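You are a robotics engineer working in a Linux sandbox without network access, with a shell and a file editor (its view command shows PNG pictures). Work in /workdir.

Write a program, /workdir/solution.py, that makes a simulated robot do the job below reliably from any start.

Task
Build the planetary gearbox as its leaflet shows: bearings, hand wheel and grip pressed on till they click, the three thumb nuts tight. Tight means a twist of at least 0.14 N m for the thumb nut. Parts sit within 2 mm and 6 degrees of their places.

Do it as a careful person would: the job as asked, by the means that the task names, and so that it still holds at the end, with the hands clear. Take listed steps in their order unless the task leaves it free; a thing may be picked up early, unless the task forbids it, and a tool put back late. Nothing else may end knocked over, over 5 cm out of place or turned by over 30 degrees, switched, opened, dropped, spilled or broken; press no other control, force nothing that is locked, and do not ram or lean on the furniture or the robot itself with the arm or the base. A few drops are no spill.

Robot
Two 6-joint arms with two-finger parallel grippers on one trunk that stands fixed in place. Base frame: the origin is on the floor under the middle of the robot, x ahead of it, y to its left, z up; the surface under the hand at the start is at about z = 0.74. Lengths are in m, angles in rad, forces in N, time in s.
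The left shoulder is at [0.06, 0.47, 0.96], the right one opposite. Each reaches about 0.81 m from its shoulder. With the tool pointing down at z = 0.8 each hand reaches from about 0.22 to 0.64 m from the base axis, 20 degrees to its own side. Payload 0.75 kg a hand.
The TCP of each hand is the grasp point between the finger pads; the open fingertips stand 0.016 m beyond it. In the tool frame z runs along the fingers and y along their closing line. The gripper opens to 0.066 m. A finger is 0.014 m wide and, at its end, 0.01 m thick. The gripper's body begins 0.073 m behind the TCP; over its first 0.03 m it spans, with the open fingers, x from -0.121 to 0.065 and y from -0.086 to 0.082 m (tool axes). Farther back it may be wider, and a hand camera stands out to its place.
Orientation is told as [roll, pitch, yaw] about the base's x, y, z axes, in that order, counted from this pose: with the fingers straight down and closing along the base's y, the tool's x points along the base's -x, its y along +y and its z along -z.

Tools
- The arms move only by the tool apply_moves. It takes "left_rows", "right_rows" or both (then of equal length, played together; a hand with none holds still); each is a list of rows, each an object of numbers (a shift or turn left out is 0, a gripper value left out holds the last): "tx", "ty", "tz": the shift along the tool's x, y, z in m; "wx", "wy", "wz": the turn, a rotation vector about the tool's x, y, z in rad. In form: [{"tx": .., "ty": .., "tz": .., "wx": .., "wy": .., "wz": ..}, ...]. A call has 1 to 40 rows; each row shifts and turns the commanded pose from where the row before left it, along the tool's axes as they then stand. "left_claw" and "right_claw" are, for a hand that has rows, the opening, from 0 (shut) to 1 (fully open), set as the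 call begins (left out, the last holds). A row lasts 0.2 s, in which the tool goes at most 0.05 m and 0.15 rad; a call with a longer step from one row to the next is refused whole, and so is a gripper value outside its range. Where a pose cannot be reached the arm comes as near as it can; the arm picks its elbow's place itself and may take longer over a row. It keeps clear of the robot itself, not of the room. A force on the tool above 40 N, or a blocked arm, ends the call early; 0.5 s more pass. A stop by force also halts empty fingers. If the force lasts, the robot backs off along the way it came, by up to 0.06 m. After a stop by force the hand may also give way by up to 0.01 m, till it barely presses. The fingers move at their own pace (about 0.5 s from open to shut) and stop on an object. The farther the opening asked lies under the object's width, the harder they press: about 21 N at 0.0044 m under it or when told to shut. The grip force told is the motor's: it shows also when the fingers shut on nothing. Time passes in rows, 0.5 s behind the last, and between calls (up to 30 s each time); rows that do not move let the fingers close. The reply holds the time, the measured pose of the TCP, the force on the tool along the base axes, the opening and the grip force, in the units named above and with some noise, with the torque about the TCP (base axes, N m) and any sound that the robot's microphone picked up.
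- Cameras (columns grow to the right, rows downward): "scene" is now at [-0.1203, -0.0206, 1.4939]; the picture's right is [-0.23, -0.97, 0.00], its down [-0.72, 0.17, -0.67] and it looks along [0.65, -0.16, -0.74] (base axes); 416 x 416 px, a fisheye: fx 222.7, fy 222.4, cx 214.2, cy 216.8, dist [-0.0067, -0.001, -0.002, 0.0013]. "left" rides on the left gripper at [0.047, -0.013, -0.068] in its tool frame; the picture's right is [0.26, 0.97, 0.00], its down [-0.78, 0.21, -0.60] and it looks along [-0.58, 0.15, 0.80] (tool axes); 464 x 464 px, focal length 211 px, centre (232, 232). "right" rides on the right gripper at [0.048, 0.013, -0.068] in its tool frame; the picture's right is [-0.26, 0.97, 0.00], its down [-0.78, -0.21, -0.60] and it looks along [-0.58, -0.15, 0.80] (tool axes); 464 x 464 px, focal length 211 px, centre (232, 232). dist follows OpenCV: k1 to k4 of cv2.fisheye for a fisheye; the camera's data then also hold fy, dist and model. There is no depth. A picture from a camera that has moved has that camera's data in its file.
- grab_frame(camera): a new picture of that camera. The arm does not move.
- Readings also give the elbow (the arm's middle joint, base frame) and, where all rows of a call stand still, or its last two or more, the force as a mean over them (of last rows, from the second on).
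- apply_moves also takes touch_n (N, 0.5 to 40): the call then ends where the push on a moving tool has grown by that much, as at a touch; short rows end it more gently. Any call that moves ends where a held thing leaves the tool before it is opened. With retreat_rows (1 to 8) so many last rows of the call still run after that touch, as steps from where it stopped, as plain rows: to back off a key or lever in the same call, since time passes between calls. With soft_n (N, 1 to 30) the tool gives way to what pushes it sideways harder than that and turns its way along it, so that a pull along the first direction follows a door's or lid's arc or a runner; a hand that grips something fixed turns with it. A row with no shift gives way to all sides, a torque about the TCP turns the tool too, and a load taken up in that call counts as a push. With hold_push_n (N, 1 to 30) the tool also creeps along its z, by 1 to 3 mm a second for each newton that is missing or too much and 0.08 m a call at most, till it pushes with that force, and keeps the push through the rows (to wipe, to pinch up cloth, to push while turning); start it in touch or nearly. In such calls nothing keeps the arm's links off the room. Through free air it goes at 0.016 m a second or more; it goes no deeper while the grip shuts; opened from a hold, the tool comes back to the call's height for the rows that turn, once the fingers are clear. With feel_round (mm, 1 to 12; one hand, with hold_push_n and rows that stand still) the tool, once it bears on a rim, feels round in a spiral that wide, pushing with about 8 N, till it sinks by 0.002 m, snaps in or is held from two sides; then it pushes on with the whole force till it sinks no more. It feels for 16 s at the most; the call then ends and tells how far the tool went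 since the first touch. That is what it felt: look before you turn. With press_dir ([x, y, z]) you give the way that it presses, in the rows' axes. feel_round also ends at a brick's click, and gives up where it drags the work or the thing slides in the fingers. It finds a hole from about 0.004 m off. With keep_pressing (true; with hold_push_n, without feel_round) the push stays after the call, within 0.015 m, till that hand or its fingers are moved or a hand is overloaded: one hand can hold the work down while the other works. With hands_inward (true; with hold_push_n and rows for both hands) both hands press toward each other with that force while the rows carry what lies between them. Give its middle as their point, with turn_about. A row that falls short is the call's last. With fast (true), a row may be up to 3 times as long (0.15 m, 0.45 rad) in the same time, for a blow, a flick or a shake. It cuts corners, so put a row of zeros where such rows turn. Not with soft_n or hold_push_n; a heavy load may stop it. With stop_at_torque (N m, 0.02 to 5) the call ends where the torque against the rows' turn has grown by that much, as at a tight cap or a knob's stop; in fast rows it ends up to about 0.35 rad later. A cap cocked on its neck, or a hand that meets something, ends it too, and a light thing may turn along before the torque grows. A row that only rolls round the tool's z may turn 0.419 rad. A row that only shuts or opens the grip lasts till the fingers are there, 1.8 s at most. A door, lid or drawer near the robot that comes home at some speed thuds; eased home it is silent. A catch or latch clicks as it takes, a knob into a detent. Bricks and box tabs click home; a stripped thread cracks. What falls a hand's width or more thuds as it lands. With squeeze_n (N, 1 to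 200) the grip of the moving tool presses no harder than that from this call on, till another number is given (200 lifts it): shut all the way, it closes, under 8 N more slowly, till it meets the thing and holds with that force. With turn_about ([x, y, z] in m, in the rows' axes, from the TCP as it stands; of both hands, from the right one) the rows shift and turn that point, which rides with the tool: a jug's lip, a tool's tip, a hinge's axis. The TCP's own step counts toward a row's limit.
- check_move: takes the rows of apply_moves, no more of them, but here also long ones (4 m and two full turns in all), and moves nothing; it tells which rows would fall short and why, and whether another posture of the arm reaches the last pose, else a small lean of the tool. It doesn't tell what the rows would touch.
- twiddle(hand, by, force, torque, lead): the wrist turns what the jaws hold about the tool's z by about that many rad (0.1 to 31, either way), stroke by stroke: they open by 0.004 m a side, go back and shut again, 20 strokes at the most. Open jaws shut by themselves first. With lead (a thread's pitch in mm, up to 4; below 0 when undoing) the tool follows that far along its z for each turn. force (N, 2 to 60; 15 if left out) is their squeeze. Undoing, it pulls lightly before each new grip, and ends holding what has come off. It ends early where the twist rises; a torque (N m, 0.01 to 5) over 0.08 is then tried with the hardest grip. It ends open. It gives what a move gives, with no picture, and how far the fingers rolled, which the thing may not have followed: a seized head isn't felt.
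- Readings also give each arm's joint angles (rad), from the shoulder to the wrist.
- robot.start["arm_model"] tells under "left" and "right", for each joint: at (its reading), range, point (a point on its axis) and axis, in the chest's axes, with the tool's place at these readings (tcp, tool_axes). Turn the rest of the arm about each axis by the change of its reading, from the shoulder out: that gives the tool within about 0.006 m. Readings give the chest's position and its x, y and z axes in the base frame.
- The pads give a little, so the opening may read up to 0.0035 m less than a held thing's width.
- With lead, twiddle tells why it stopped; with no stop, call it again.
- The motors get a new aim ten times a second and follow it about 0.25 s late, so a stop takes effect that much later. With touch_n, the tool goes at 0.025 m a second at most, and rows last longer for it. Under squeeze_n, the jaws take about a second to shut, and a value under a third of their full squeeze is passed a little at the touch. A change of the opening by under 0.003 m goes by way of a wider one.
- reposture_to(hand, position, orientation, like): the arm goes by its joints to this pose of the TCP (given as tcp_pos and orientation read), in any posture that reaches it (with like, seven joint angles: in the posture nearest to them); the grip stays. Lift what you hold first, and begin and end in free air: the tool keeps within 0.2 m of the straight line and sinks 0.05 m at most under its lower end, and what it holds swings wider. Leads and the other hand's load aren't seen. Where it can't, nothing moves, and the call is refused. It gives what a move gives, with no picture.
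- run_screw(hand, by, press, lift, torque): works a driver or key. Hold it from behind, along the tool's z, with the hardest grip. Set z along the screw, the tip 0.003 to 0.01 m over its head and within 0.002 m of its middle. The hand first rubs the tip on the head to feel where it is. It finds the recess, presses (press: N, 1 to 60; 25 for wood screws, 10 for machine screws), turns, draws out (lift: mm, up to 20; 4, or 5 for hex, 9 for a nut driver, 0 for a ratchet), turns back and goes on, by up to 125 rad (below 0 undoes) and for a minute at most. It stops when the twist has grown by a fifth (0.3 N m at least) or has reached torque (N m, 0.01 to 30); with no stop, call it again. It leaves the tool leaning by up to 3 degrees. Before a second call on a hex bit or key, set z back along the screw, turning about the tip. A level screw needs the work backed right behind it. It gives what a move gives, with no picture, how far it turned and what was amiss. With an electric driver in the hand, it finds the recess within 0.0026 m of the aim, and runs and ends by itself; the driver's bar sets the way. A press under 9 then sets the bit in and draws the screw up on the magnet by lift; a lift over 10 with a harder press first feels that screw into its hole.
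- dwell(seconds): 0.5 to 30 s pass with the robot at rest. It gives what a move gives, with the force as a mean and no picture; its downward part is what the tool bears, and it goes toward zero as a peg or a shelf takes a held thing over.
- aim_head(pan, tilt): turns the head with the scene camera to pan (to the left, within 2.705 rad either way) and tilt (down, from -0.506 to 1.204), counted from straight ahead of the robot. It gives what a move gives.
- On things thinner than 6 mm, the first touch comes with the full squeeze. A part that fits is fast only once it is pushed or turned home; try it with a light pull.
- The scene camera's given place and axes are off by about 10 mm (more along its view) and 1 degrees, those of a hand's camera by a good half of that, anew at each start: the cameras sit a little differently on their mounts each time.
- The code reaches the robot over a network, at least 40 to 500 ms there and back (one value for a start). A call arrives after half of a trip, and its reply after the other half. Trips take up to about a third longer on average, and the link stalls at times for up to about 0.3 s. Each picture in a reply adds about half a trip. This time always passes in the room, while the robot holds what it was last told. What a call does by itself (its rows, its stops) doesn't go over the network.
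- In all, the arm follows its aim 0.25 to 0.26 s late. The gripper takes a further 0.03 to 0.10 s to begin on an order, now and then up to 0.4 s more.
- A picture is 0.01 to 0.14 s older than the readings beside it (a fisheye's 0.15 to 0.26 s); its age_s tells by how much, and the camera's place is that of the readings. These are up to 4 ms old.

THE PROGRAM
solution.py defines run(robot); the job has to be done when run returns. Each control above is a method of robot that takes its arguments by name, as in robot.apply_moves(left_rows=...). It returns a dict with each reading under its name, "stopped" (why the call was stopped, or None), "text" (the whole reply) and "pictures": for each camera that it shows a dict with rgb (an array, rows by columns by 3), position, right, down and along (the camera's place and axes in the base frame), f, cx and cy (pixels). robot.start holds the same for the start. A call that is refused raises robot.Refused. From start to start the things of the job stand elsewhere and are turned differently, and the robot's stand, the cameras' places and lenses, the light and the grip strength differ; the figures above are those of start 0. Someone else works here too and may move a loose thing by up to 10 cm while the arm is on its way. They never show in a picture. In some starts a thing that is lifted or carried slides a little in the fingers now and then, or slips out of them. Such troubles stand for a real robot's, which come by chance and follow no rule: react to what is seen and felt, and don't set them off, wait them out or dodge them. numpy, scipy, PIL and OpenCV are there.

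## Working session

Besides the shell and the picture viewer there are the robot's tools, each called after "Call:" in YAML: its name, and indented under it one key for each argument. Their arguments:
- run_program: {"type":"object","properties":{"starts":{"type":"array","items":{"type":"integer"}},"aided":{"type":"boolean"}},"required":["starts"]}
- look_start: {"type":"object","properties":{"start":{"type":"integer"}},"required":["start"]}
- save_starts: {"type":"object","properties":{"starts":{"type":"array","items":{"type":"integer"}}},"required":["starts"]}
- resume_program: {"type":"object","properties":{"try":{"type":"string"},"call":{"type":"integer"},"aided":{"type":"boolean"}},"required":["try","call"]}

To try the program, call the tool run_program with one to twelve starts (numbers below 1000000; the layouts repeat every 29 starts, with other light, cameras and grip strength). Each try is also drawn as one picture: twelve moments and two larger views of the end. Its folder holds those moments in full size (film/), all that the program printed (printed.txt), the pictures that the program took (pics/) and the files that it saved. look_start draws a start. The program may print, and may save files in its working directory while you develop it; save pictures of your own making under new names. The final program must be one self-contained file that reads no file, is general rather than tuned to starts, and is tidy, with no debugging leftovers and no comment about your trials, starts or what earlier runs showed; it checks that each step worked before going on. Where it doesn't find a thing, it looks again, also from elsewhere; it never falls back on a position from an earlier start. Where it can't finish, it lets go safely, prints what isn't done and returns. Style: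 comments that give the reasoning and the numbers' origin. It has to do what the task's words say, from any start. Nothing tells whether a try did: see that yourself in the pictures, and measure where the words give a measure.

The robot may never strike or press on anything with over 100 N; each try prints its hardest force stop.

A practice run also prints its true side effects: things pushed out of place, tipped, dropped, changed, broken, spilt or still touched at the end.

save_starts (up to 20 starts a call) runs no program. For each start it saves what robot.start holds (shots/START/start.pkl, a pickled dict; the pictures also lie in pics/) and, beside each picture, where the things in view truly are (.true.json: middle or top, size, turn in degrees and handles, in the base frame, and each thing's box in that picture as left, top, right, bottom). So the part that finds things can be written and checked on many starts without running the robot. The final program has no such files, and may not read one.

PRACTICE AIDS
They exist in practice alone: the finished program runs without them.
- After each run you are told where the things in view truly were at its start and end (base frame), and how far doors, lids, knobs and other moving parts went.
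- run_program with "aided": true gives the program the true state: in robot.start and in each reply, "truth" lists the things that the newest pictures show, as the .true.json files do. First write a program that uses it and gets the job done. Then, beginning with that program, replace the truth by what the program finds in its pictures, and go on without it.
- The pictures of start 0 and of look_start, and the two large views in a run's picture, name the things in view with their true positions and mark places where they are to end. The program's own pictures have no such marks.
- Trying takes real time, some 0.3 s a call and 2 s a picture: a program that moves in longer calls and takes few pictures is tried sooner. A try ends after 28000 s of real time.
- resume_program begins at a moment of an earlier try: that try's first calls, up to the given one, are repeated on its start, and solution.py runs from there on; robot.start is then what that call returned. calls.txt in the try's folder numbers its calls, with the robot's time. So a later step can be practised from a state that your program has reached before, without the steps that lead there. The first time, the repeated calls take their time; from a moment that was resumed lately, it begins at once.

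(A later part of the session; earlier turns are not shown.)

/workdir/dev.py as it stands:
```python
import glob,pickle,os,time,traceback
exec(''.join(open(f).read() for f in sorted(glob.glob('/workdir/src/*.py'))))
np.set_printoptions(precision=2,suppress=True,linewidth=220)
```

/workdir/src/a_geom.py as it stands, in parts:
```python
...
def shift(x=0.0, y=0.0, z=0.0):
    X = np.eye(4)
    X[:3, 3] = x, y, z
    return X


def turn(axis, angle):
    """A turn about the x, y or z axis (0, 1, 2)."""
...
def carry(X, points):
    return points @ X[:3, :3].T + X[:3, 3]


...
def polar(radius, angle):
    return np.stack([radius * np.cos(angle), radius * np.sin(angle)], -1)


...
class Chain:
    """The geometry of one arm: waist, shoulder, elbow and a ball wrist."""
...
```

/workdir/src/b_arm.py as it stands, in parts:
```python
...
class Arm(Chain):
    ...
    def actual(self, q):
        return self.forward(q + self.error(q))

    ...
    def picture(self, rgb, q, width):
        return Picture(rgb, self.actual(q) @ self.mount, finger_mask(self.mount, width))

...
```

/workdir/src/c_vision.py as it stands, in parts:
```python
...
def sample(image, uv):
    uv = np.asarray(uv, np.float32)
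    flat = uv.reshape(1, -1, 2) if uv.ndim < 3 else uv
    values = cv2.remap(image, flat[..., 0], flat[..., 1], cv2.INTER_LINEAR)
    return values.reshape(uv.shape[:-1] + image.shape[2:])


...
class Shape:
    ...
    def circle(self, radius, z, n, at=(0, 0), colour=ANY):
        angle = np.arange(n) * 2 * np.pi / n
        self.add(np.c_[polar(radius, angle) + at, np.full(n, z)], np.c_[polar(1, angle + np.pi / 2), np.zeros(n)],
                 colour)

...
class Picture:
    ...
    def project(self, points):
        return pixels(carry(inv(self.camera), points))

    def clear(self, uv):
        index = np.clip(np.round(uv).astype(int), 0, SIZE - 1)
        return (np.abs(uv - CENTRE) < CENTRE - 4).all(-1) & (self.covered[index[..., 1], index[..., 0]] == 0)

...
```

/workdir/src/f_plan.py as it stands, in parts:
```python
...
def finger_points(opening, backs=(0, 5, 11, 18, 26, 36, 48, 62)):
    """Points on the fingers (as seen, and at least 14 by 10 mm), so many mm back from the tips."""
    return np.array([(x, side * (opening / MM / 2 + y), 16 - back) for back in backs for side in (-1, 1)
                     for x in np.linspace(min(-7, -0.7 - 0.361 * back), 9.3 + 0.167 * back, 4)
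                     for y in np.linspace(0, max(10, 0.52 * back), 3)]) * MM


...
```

```bash
cd /workdir && for d in runs/019_*; do echo $d; grep -v '^  \[' $d/out.txt | cut -c1-200; grep '^  \[' $d/out.txt | cut -c1-160 | head -3; done
cat > D.py <<'E'
from exp2 import *
class Fake:
    def __init__(s,side,c): 
        s.a=Arm.__new__(Arm); Chain.__init__(s.a,side); s.a.side=side; s.a.offsets,s.a.sag,s.a.mount=c
def load(n,run='019'):
    shots,trace,T,cal=pickle.load(open(f'/workdir/runs/{run}_start{n}/log.pkl','rb')); A={k:Fake(k,c).a for k,c in zip(('left','right'),cal)}
    for s in shots: s['arm']=A[s['side']]; s['pic']=lambda s=s:s['arm'].picture(s['rgb'],s['q'],s['width'])
    return shots,T,A
NS=[1,3,4,5,6,9,10,12,14,15,17,19]
def sheet(ims,cols,name='a'):
    ims=list(ims)
    while len(ims)%cols: ims.append(ims[0]*0)
    cv2.imwrite(f'/workdir/v/{name}.png',np.vstack([np.hstack(ims[r:r+cols]) for r in range(0,len(ims),cols)])[...,::-1])
def crop(rgb,uv,h,S,gam=.8):
    M=np.array([[S/2/h,0,S/2-.5-uv[0]*S/2/h],[0,S/2/h,S/2-.5-uv[1]*S/2/h]]); return cv2.warpAffine((255*(rgb/255.)**gam).astype(np.uint8),M,(S,S),flags=cv2.INTER_CUBIC),M
def dots(im,M,uv,c=(0,255,0)):
    for u,v in np.atleast_2d(uv)@M[:,:2].T+M[:,2]:
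        if abs(u)<3000 and abs(v)<3000: cv2.circle(im,(int(u*16),int(v*16)),10,c,-1,16,4)
def label(im,t): im=np.ascontiguousarray(im[::-1,::-1]); cv2.putText(im,t,(2,11),0,.4,(0,255,255),1); return im
E
python3 - <<'E'
from D import *
ims=[]
for n in NS:
    shots,T,A=load(n); sv=[s for s in shots if s['tag']=='survey']
    ims+=[label(cv2.resize(s['rgb'],(250,250),interpolation=cv2.INTER_AREA),str(n)) for s in (sv[0],sv[7])]
sheet(ims,6)
E
```

```text
runs/019_start1
cal 16 [  0.     0.   -10.43   0.01  -0.03   0.  ] [0.79 0.75 0.55 0.94 1.06 0.81 1.99 1.04 0.99 0.69 0.65 0.5  0.71 0.53 0.76 0.5 ] 71.3
cal 16 [  0.     0.   -10.41   0.01  -0.03   0.  ] [0.81 0.72 0.54 0.94 1.07 0.83 1.97 0.99 1.04 0.69 0.66 0.49 0.7  0.52 0.75 0.5 ] 71.3
done 132.8
runs/019_start10
cal 16 [ 0.    0.   -0.49 -0.19  0.08  0.  ] [1.93 0.96 0.93 0.75 0.64 1.37 1.59 1.98 0.7  1.94 6.12 0.74 1.45 0.53 1.28 0.48] 83.1
cal 16 [ 0.    0.   -1.51 -0.21  0.06  0.  ] [1.93 0.97 0.92 0.75 0.63 1.37 1.58 1.9  0.49 1.9  1.08 0.74 1.11 0.65 1.21 0.43] 83.1
done 163.2
runs/019_start12
cal 13 [0.   0.   0.37 0.17 0.17 0.  ] [1.6  9.67 1.39 3.98 1.14 2.22 1.87 1.1  0.92 6.33 1.69 0.96 1.53] 71.8
cal 16 [ 0.    0.   -2.12  0.14  0.24  0.  ] [0.86 1.11 1.33 0.36 0.92 1.63 1.66 1.87 1.26 0.76 0.59 0.85 1.25 1.48 0.84 1.53] 71.8
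done 138.2
runs/019_start14
cal 13 [ 0.    0.    2.25 -0.05  0.08  0.  ] [1.89 1.3  0.75 1.29 0.59 1.09 0.69 2.25 4.2  0.7  4.69 4.59 2.92] 79.7
cal 15 [ 0.    0.    0.54 -0.02  0.21  0.  ] [1.91 0.92 1.04 0.8  1.25 0.68 0.98 0.76 1.2  0.65 1.17 0.8  2.13 1.24 1.08] 79.7
done 157.1
runs/019_start15
cal 12 [ 0.    0.   -1.08  0.03 -0.09  0.  ] [1.15 0.75 0.64 0.64 2.51 0.45 3.17 0.79 2.5  6.34 1.12 6.01] 82.1
cal 16 [0.   0.   0.23 0.09 0.02 0.  ] [1.15 0.84 0.8  0.67 2.34 0.45 2.99 0.85 0.75 0.58 0.98 2.09 1.08 0.5  1.01 1.17] 82.1
done 151.8
runs/019_start17
cal 13 [ 0.    0.   -1.17 -0.07 -0.    0.  ] [0.94 1.23 0.72 1.78 2.34 0.53 0.79 0.73 0.4  1.1  0.87 0.84 1.21] 84.7
cal 16 [ 0.    0.    1.54 -0.08 -0.01  0.  ] [0.96 1.   1.17 0.91 1.34 0.9  1.48 2.26 0.56 0.76 0.87 0.4  1.06 0.9  0.87 1.21] 84.7
done 158.2
runs/019_start19
cal 16 [ 0.    0.    0.73  0.13 -0.03  0.  ] [1.58 0.9  5.03 1.47 1.05 1.21 1.21 1.46 0.49 1.14 6.13 0.23 0.94 0.39 0.89 0.65] 92.7
cal 16 [ 0.    0.    1.02  0.06 -0.03  0.  ] [1.11 1.11 0.52 0.84 0.73 1.   0.61 1.91 0.25 1.36 0.46 0.37 0.93 0.21 0.52 0.48] 92.7
done 170.8
runs/019_start3
cal 16 [ 0.    0.   -8.66 -0.16 -0.1   0.  ] [1.59 1.02 1.71 0.93 1.75 1.11 1.56 1.06 1.5  1.91 6.21 1.45 2.52 1.36 1.53 1.67] 71.3
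cal 16 [ 0.    0.   -7.79 -0.18 -0.14  0.  ] [1.63 1.26 1.6  0.87 1.39 1.2  1.58 1.14 1.63 1.87 1.59 2.73 2.14 1.21 1.29 1.51] 71.3
done 138.4
runs/019_start4
cal 16 [0.   0.   0.92 0.35 0.12 0.  ] [1.54 1.3  6.11 2.13 2.49 1.65 2.04 0.92 2.28 1.06 5.43 1.58 1.01 1.26 1.57 1.66] 75.7
cal 16 [0.   0.   4.47 0.28 0.12 0.  ] [1.29 0.99 0.85 1.83 0.75 1.43 2.07 1.14 2.21 0.7  1.24 1.3  0.71 1.04 1.23 1.51] 75.7
done 167.9
runs/019_start5
cal 16 [ 0.    0.    1.16 -0.14  0.06  0.  ] [1.26 0.87 0.9  0.9  1.19 1.37 1.77 1.06 0.71 1.35 1.13 0.51 6.51 1.3  0.75 0.59] 88.1
cal 16 [ 0.    0.    2.58 -0.14  0.04  0.  ] [1.23 0.86 0.87 0.7  1.24 1.33 1.75 1.03 0.72 1.33 0.94 0.63 1.12 1.35 0.61 0.47] 88.1
done 162.5
runs/019_start6
cal 12 [ 0.    0.    4.67  0.   -0.02  0.  ] [12.67  0.44  1.14  1.3   1.18  0.82  0.55  0.5   0.72  0.39  0.88  0.3 ] 93.2
cal 16 [ 0.    0.    4.15  0.01 -0.04  0.  ] [1.1  1.09 0.9  0.96 1.26 0.28 0.99 0.81 1.18 0.78 0.55 0.52 0.73 0.39 0.88 0.31] 93.2
done 177.2
runs/019_start9
cal 15 [ 0.    0.    1.3   0.05 -0.32  0.  ] [1.6  1.21 1.74 0.92 1.12 0.79 2.31 0.86 1.19 2.39 0.79 0.8  0.65 1.18 0.71] 75.8
cal 16 [ 0.    0.    2.3   0.04 -0.32  0.  ] [1.64 1.2  1.24 0.94 1.   0.76 2.22 0.89 0.96 1.3  0.61 0.93 1.33 0.66 0.83 0.94] 75.8
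done 155.5
```

View /workdir/v/a.png

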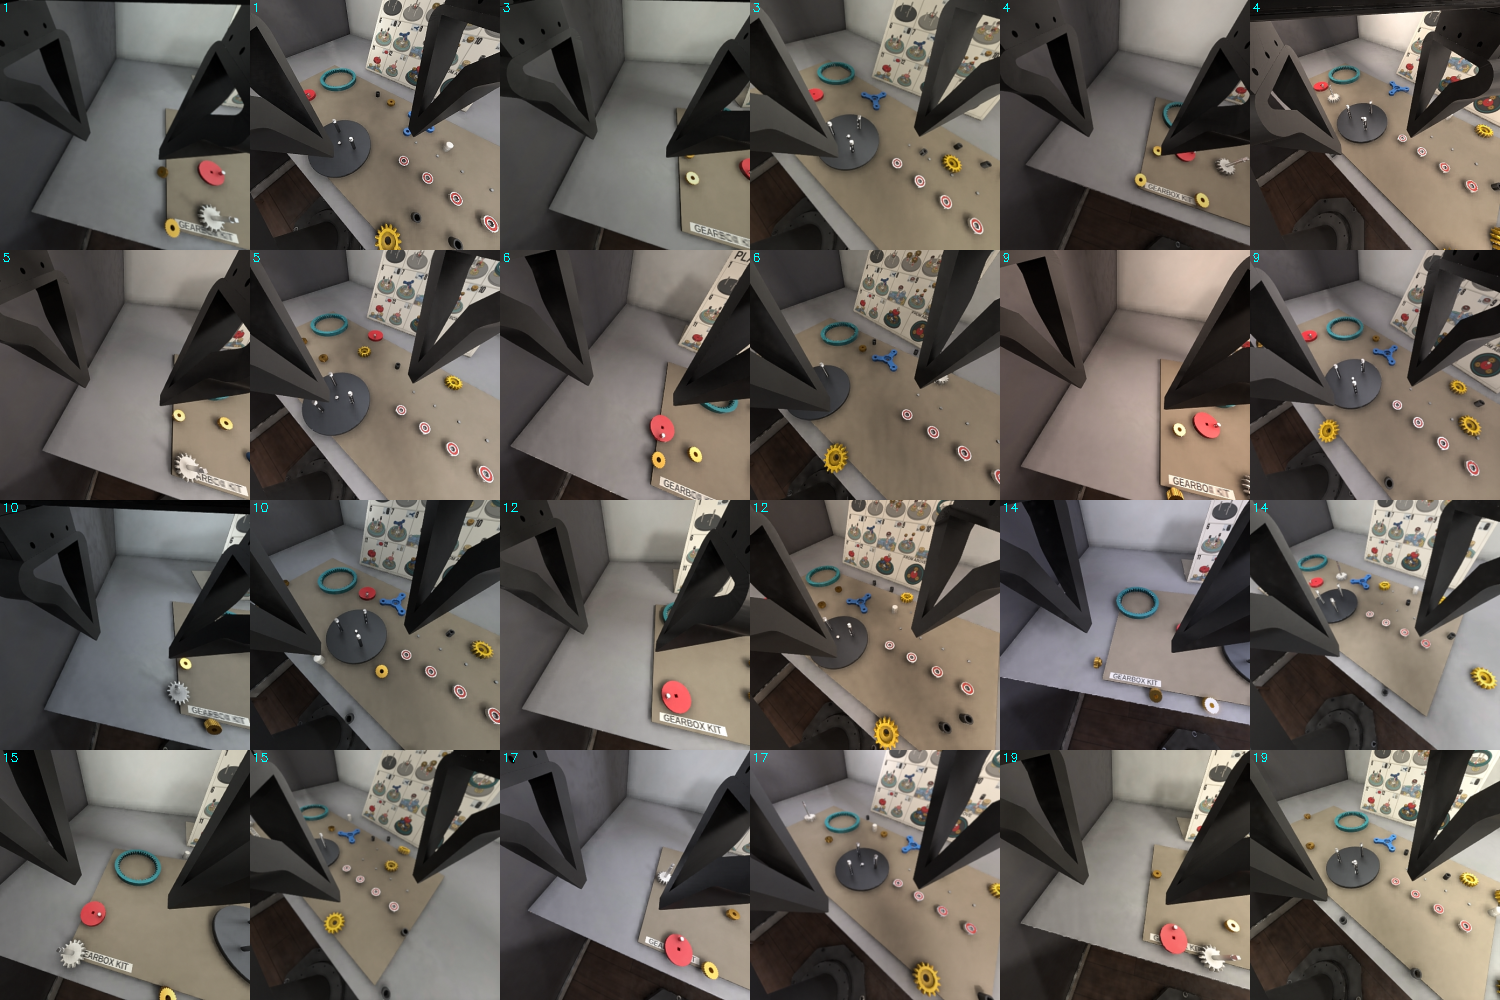

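```bash
cd /workdir && python3 - <<'E'
from D import *
ims=[]
for name,h in(('crank grip',45),('thumb nut',45),('sun gear',70)):
  for n in NS:
    shots,T,A=load(n)
    for s in shots:
        if s['tag']=='close '+name:
            p=s['pic'](); c=[t for t in T if t['name']==name]; t=min(c,key=lambda t:np.linalg.norm(p.project(np.array(t['centre']))-[232,137]))
            uv=p.project(np.array(t['centre'])); im,M=crop(s['rgb'],uv,h,150); dots(im,M,uv); ims.append(label(im,'%d t%d z%d'%(n,t['tilt'],t['centre'][2]*1e3-740)))
print(len(ims)); sheet(ims,10)
E
```

```text
54
```

View /workdir/v/a.png

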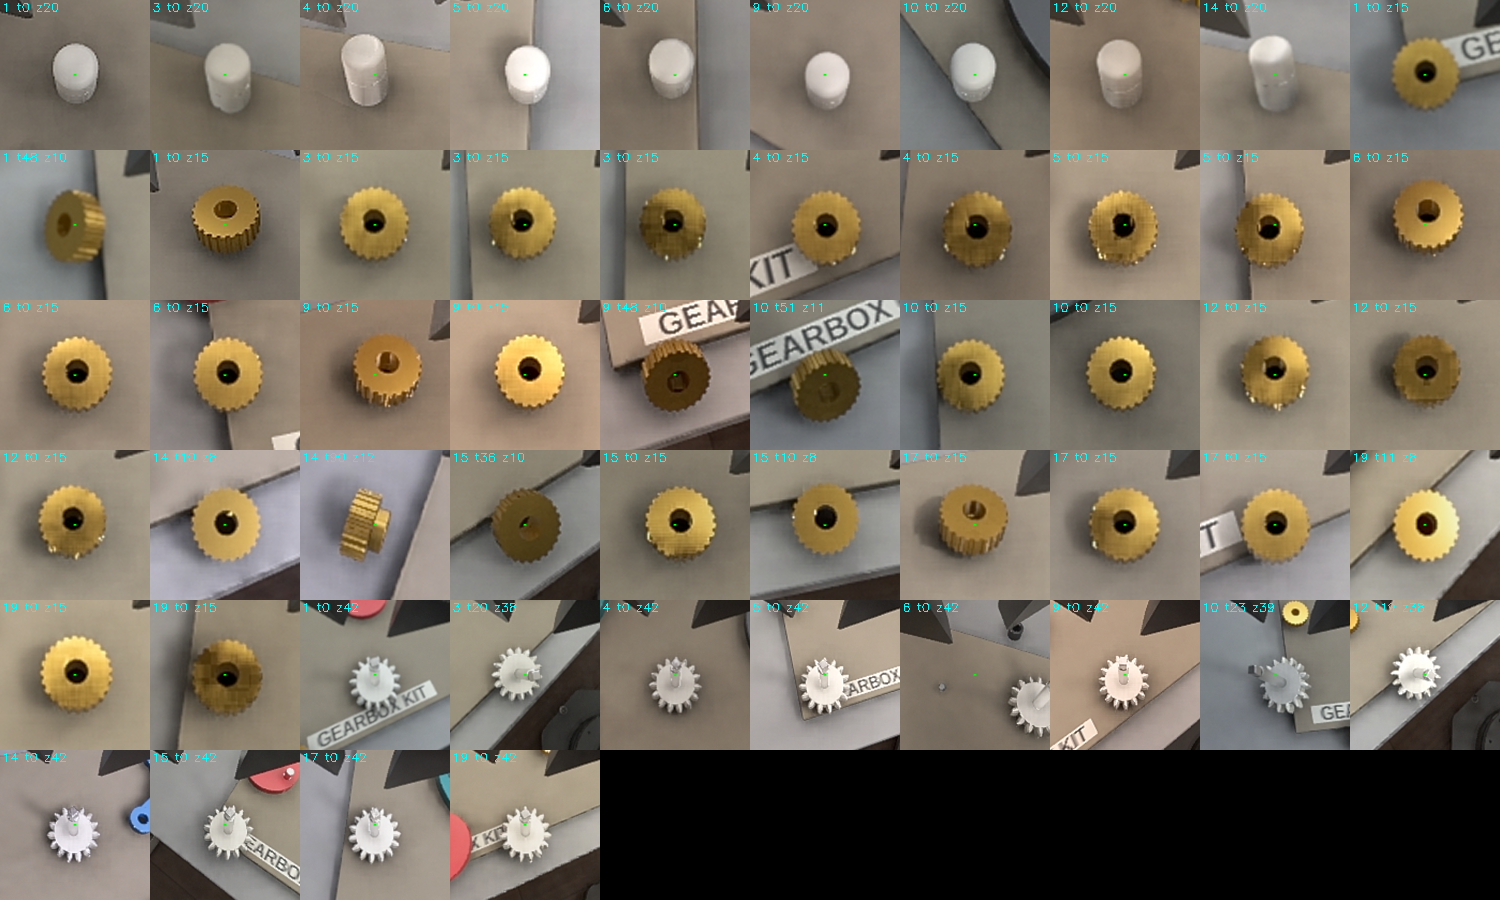

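```bash
cd /workdir && python3 - <<'E'
from D import *
import collections
R=collections.defaultdict(list)
for n in NS:
    shots,T,A=load(n); m=[t for t in T if t['name']=='gearbox kit board']; l=[t for t in T if t['name']=='gearbox leaflet']
    print(n,len([t for t in T if t['name'] in KINDS]),[(t['centre'][:2],t['size'][:2],t['yaw']) for t in m[:1]+l[:1]],[(t['centre'],t['tilt']) for t in T if t['name']=='crank grip'],sorted({t['name'] for t in T if t['name'] not in KINDS and 'gearbox' not in t['name']})[:3])
    M=shift(*m[0]['centre'][:2],MAT)@turn(2,np.radians(m[0]['yaw']+90)); g=np.mgrid[-.15:.15:.01,-.34:.34:.01].reshape(2,-1).T; G=carry(M,np.c_[g,0*g[:,0]])
    tb=np.array([(x,y,-.008) for x in np.arange(-.15,.15,.02) for y in(-.38,.38)]+[(.175,y,-.008) for y in np.arange(-.3,.3,.02)]); tb=carry(M,tb)
    for s in shots:
        if s['tag'][:3] not in('sur','clo'): continue
        p=s['pic'](); 
        def col(P):
            uv=p.project(P); ok=p.clear(uv)&(carry(inv(p.camera),P)[:,2]>.02)
            return np.median(sample(p.smooth,uv[ok]),0) if ok.mean()>.1 and ok.sum()>3 else None
        ref=col(G)
        if ref is None: continue
        R['matabs'].append(ref); c=col(tb)
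        if c is not None: R['table'].append(c/ref)
        for t in T:
            if t['name'] in KINDS or t['name']=='gearbox base':
                r,z={'sun gear':(.011,-.021),'planet gear':(.0135,.006),'ball bearing':(.0074,.0035),'ring gear':(.063,.007),'spacer':(.004,0),'three-armed carrier':(.013,0),'thumb nut':(.008,.004),'hand wheel':(.012,-.001),'crank grip':(.003,.003),'gearbox base':(.06,-.018)}[t['name']]
                if t['name']=='sun gear' and n==6: continue
                P=np.array(t['centre'])+np.c_[polar(r,np.arange(12)*.5236),np.full(12,z)]
                if np.linalg.norm(P[0]-p.camera[:3,3])<.36 and p.clear(p.project(P)).all():
                    c=col(P)
                    if c is not None: R[t['name']].append(c/ref)
for k,v in R.items():
    v=np.log(np.array(v)+1e-3); f=np.c_[v.mean(1),v[:,0]-v[:,1],v[:,2]-v[:,1]]; q=np.percentile(f,[2,15,50,85,98],axis=0)
    print('%-12s'%k[:12],len(v),'lum',q[:,0],'r-g',q[:,1],'b-g',q[:,2])
shots,T,A=load(4); ims=[]
for i,s in enumerate(shots):
    if s['tag']=='finger':
        p=s['pic'](); f=shots[i-1]; X=f['arm'].actual(f['q']); uv=p.project(carry(X,np.array([0,0,-.03]))); im,M=crop(s['rgb'],uv,75,450,.45)
        dots(im,M,p.project(carry(X,finger_points(f['width'],(0,18,36,62))))); ims.append(label(im,''))
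sheet(ims,3)
E
```

```text
1 19 [([0.44, 0.005], [0.7, 0.32], -90.0), ([0.767, 0.019], [0.42, 0.193], -89.0)] [([0.506, -0.184, 0.76], 0)] []
3 19 [([0.44, 0.005], [0.7, 0.32], -90.0), ([0.779, -0.041], [0.42, 0.193], -79.0)] [([0.588, -0.1, 0.76], 0)] []
4 19 [([0.49, 0.055], [0.7, 0.32], -90.0), ([0.82, -0.068], [0.42, 0.193], -96.0)] [([0.624, -0.131, 0.76], 0)] []
5 19 [([0.44, 0.005], [0.7, 0.32], -90.0), ([0.788, 0.015], [0.42, 0.193], -83.0)] [([0.468, -0.343, 0.76], 0)] []
6 20 [([0.44, 0.005], [0.7, 0.32], -90.0), ([0.778, 0.102], [0.42, 0.193], -100.0)] [([0.531, -0.334, 0.76], 0)] ['green plug']
9 19 [([0.446, 0.021], [0.7, 0.32], -89.0), ([0.764, -0.082], [0.42, 0.193], -96.0)] [([0.319, -0.238, 0.76], 0)] []
10 19 [([0.447, -0.005], [0.7, 0.32], -91.0), ([0.771, 0.022], [0.42, 0.193], -82.0)] [([0.294, 0.015, 0.76], 0)] []
12 21 [([0.44, 0.055], [0.7, 0.32], -90.0), ([0.764, 0.123], [0.42, 0.193], -93.0)] [([0.521, -0.026, 0.76], 0)] []
14 19 [([0.49, 0.155], [0.7, 0.32], -90.0), ([0.824, 0.058], [0.42, 0.193], -91.0)] [([0.629, -0.037, 0.76], 0)] []
15 19 [([0.44, 0.205], [0.7, 0.32], -90.0), ([0.766, 0.086], [0.42, 0.193], -94.0)] [([0.62, 0.314, 0.753], 0)] []
17 19 [([0.49, 0.055], [0.7, 0.32], -90.0), ([0.827, 0.031], [0.42, 0.193], -89.0)] [([0.612, 0.124, 0.76], 0)] []
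19 19 [([0.49, 0.055], [0.7, 0.32], -90.0), ([0.835, 0.093], [0.42, 0.193], -82.0)] [([0.535, -0.284, 0.76], 0)] []
matabs       240 lum [4.5  4.61 4.77 4.92 5.04] r-g [0.02 0.06 0.09 0.13 0.18] b-g [-0.21 -0.19 -0.15 -0.11 -0.03]
table        236 lum [-0.14 -0.02  0.09  0.21  0.29] r-g [-0.15 -0.09 -0.06 -0.02  0.02] b-g [-0.01  0.02  0.12  0.15  0.18]
sun gear     35 lum [0.12 0.25 0.51 0.56 0.68] r-g [-0.09 -0.07 -0.06 -0.05 -0.01] b-g [0.06 0.08 0.1  0.12 0.13]
thumb nut    110 lum [-1.07 -0.63 -0.21  0.27  0.55] r-g [-0.09  0.07  0.19  0.23  0.29] b-g [-0.92 -0.8  -0.7  -0.5   0.  ]
hand wheel   38 lum [-0.29 -0.24 -0.13 -0.02  0.09] r-g [0.68 0.8  0.99 1.06 1.13] b-g [0.17 0.18 0.2  0.23 0.26]
ring gear    15 lum [-0.23 -0.18 -0.08 -0.01  0.04] r-g [-0.86 -0.79 -0.72 -0.65 -0.64] b-g [0.14 0.15 0.16 0.18 0.19]
planet gear  119 lum [-0.54 -0.16  0.07  0.24  0.36] r-g [-0.07  0.04  0.1   0.13  0.16] b-g [-1.51 -1.19 -0.96 -0.7  -0.42]
spacer       178 lum [-1.69 -1.41 -1.04 -0.68  0.19] r-g [-0.1  -0.08 -0.06 -0.02  0.02] b-g [-0.    0.05  0.11  0.14  0.18]
ball bearing 190 lum [-0.29 -0.14  0.18  0.4   0.6 ] r-g [-0.03  0.06  0.22  0.66  0.83] b-g [0.05 0.09 0.12 0.15 0.18]
crank grip   50 lum [-0.16  0.02  0.28  0.62  0.76] r-g [-0.09 -0.07 -0.05 -0.03 -0.02] b-g [0.04 0.05 0.08 0.1  0.16]
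three-armed  38 lum [-0.55 -0.48 -0.32 -0.11 -0.03] r-g [-0.63 -0.5  -0.41 -0.3  -0.2 ] b-g [0.31 0.41 0.51 0.56 0.61]
gearbox base 7 lum [-0.69 -0.68 -0.56 -0.41 -0.28] r-g [-0.11 -0.1  -0.1  -0.09 -0.09] b-g [0.17 0.17 0.18 0.19 0.2 ]
```

View /workdir/v/a.png

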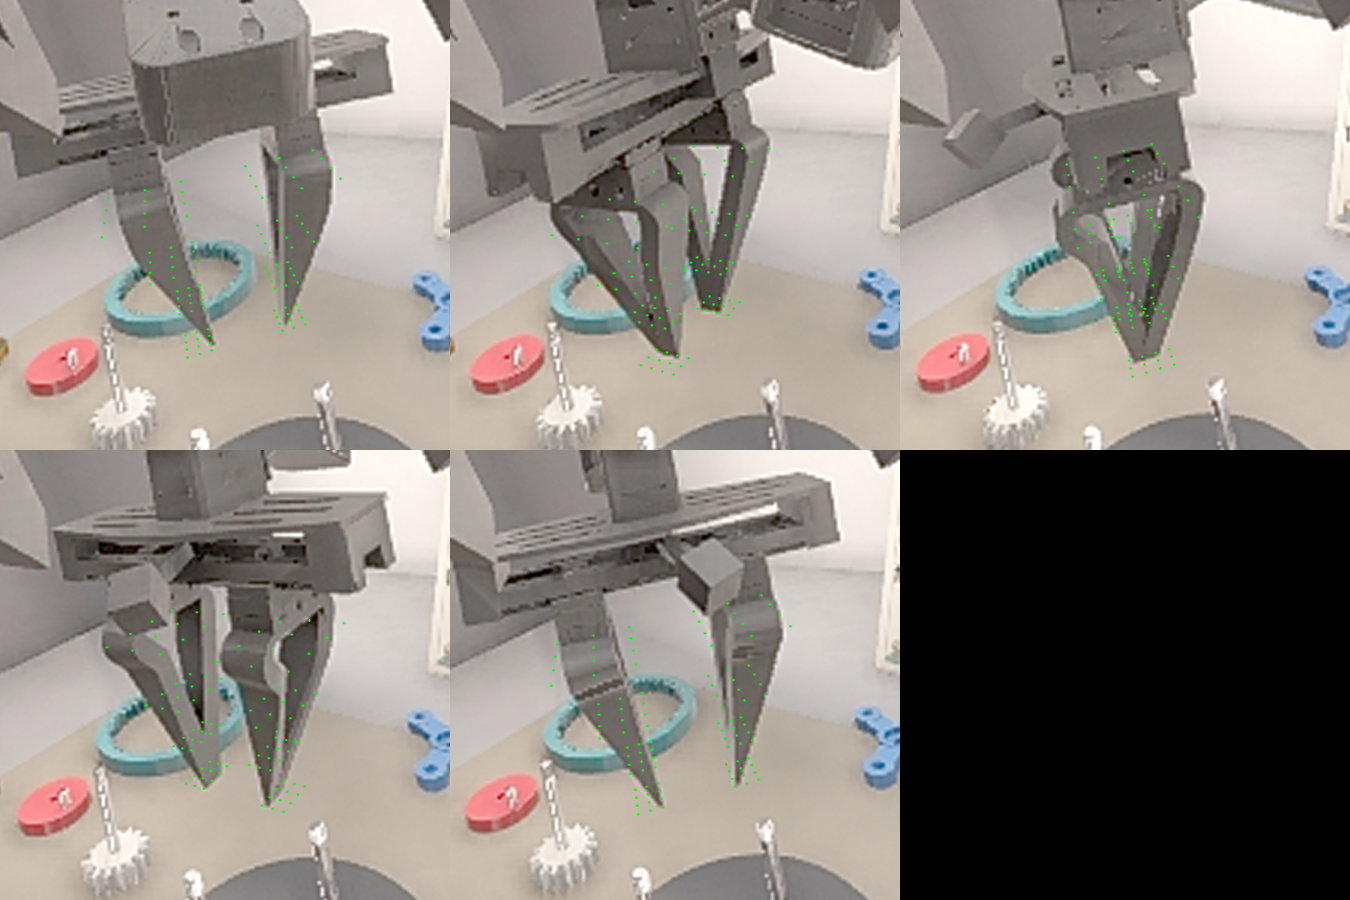

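```bash
cd /workdir && python3 - <<'E'
from D import *
ims=[]
def show(n,name,h,pick=None):
    shots,T,A=load(n)
    for s in shots:
        if s['tag']=='close '+name:
            p=s['pic'](); c=[t for t in T if t['name']==name]; t=min(c,key=lambda t:np.linalg.norm(p.project(np.array(t['centre']))-[232,137]))
            if pick is not None and t['tilt']!=pick: continue
            uv=p.project(np.array(t['centre'])); d=carry(inv(p.camera),np.array(t['centre']))[2]; im,M=crop(s['rgb'],uv,h*1e-3*FOCAL/d,300); ims.append(label(im,'%d t%d yaw%d'%(n,t['tilt'],t['yaw']))); return
show(14,'thumb nut',20,90); show(1,'thumb nut',20,48); show(4,'crank grip',20); show(14,'crank grip',20); show(15,'crank grip',20)
for n in(1,4,6,10,14): show(n,'hand wheel',35)
for n in(4,9,14,17): show(n,'sun gear',35)
show(9,'spacer',20,90)
sheet(ims,5)
E
```

```text
(no output)
```

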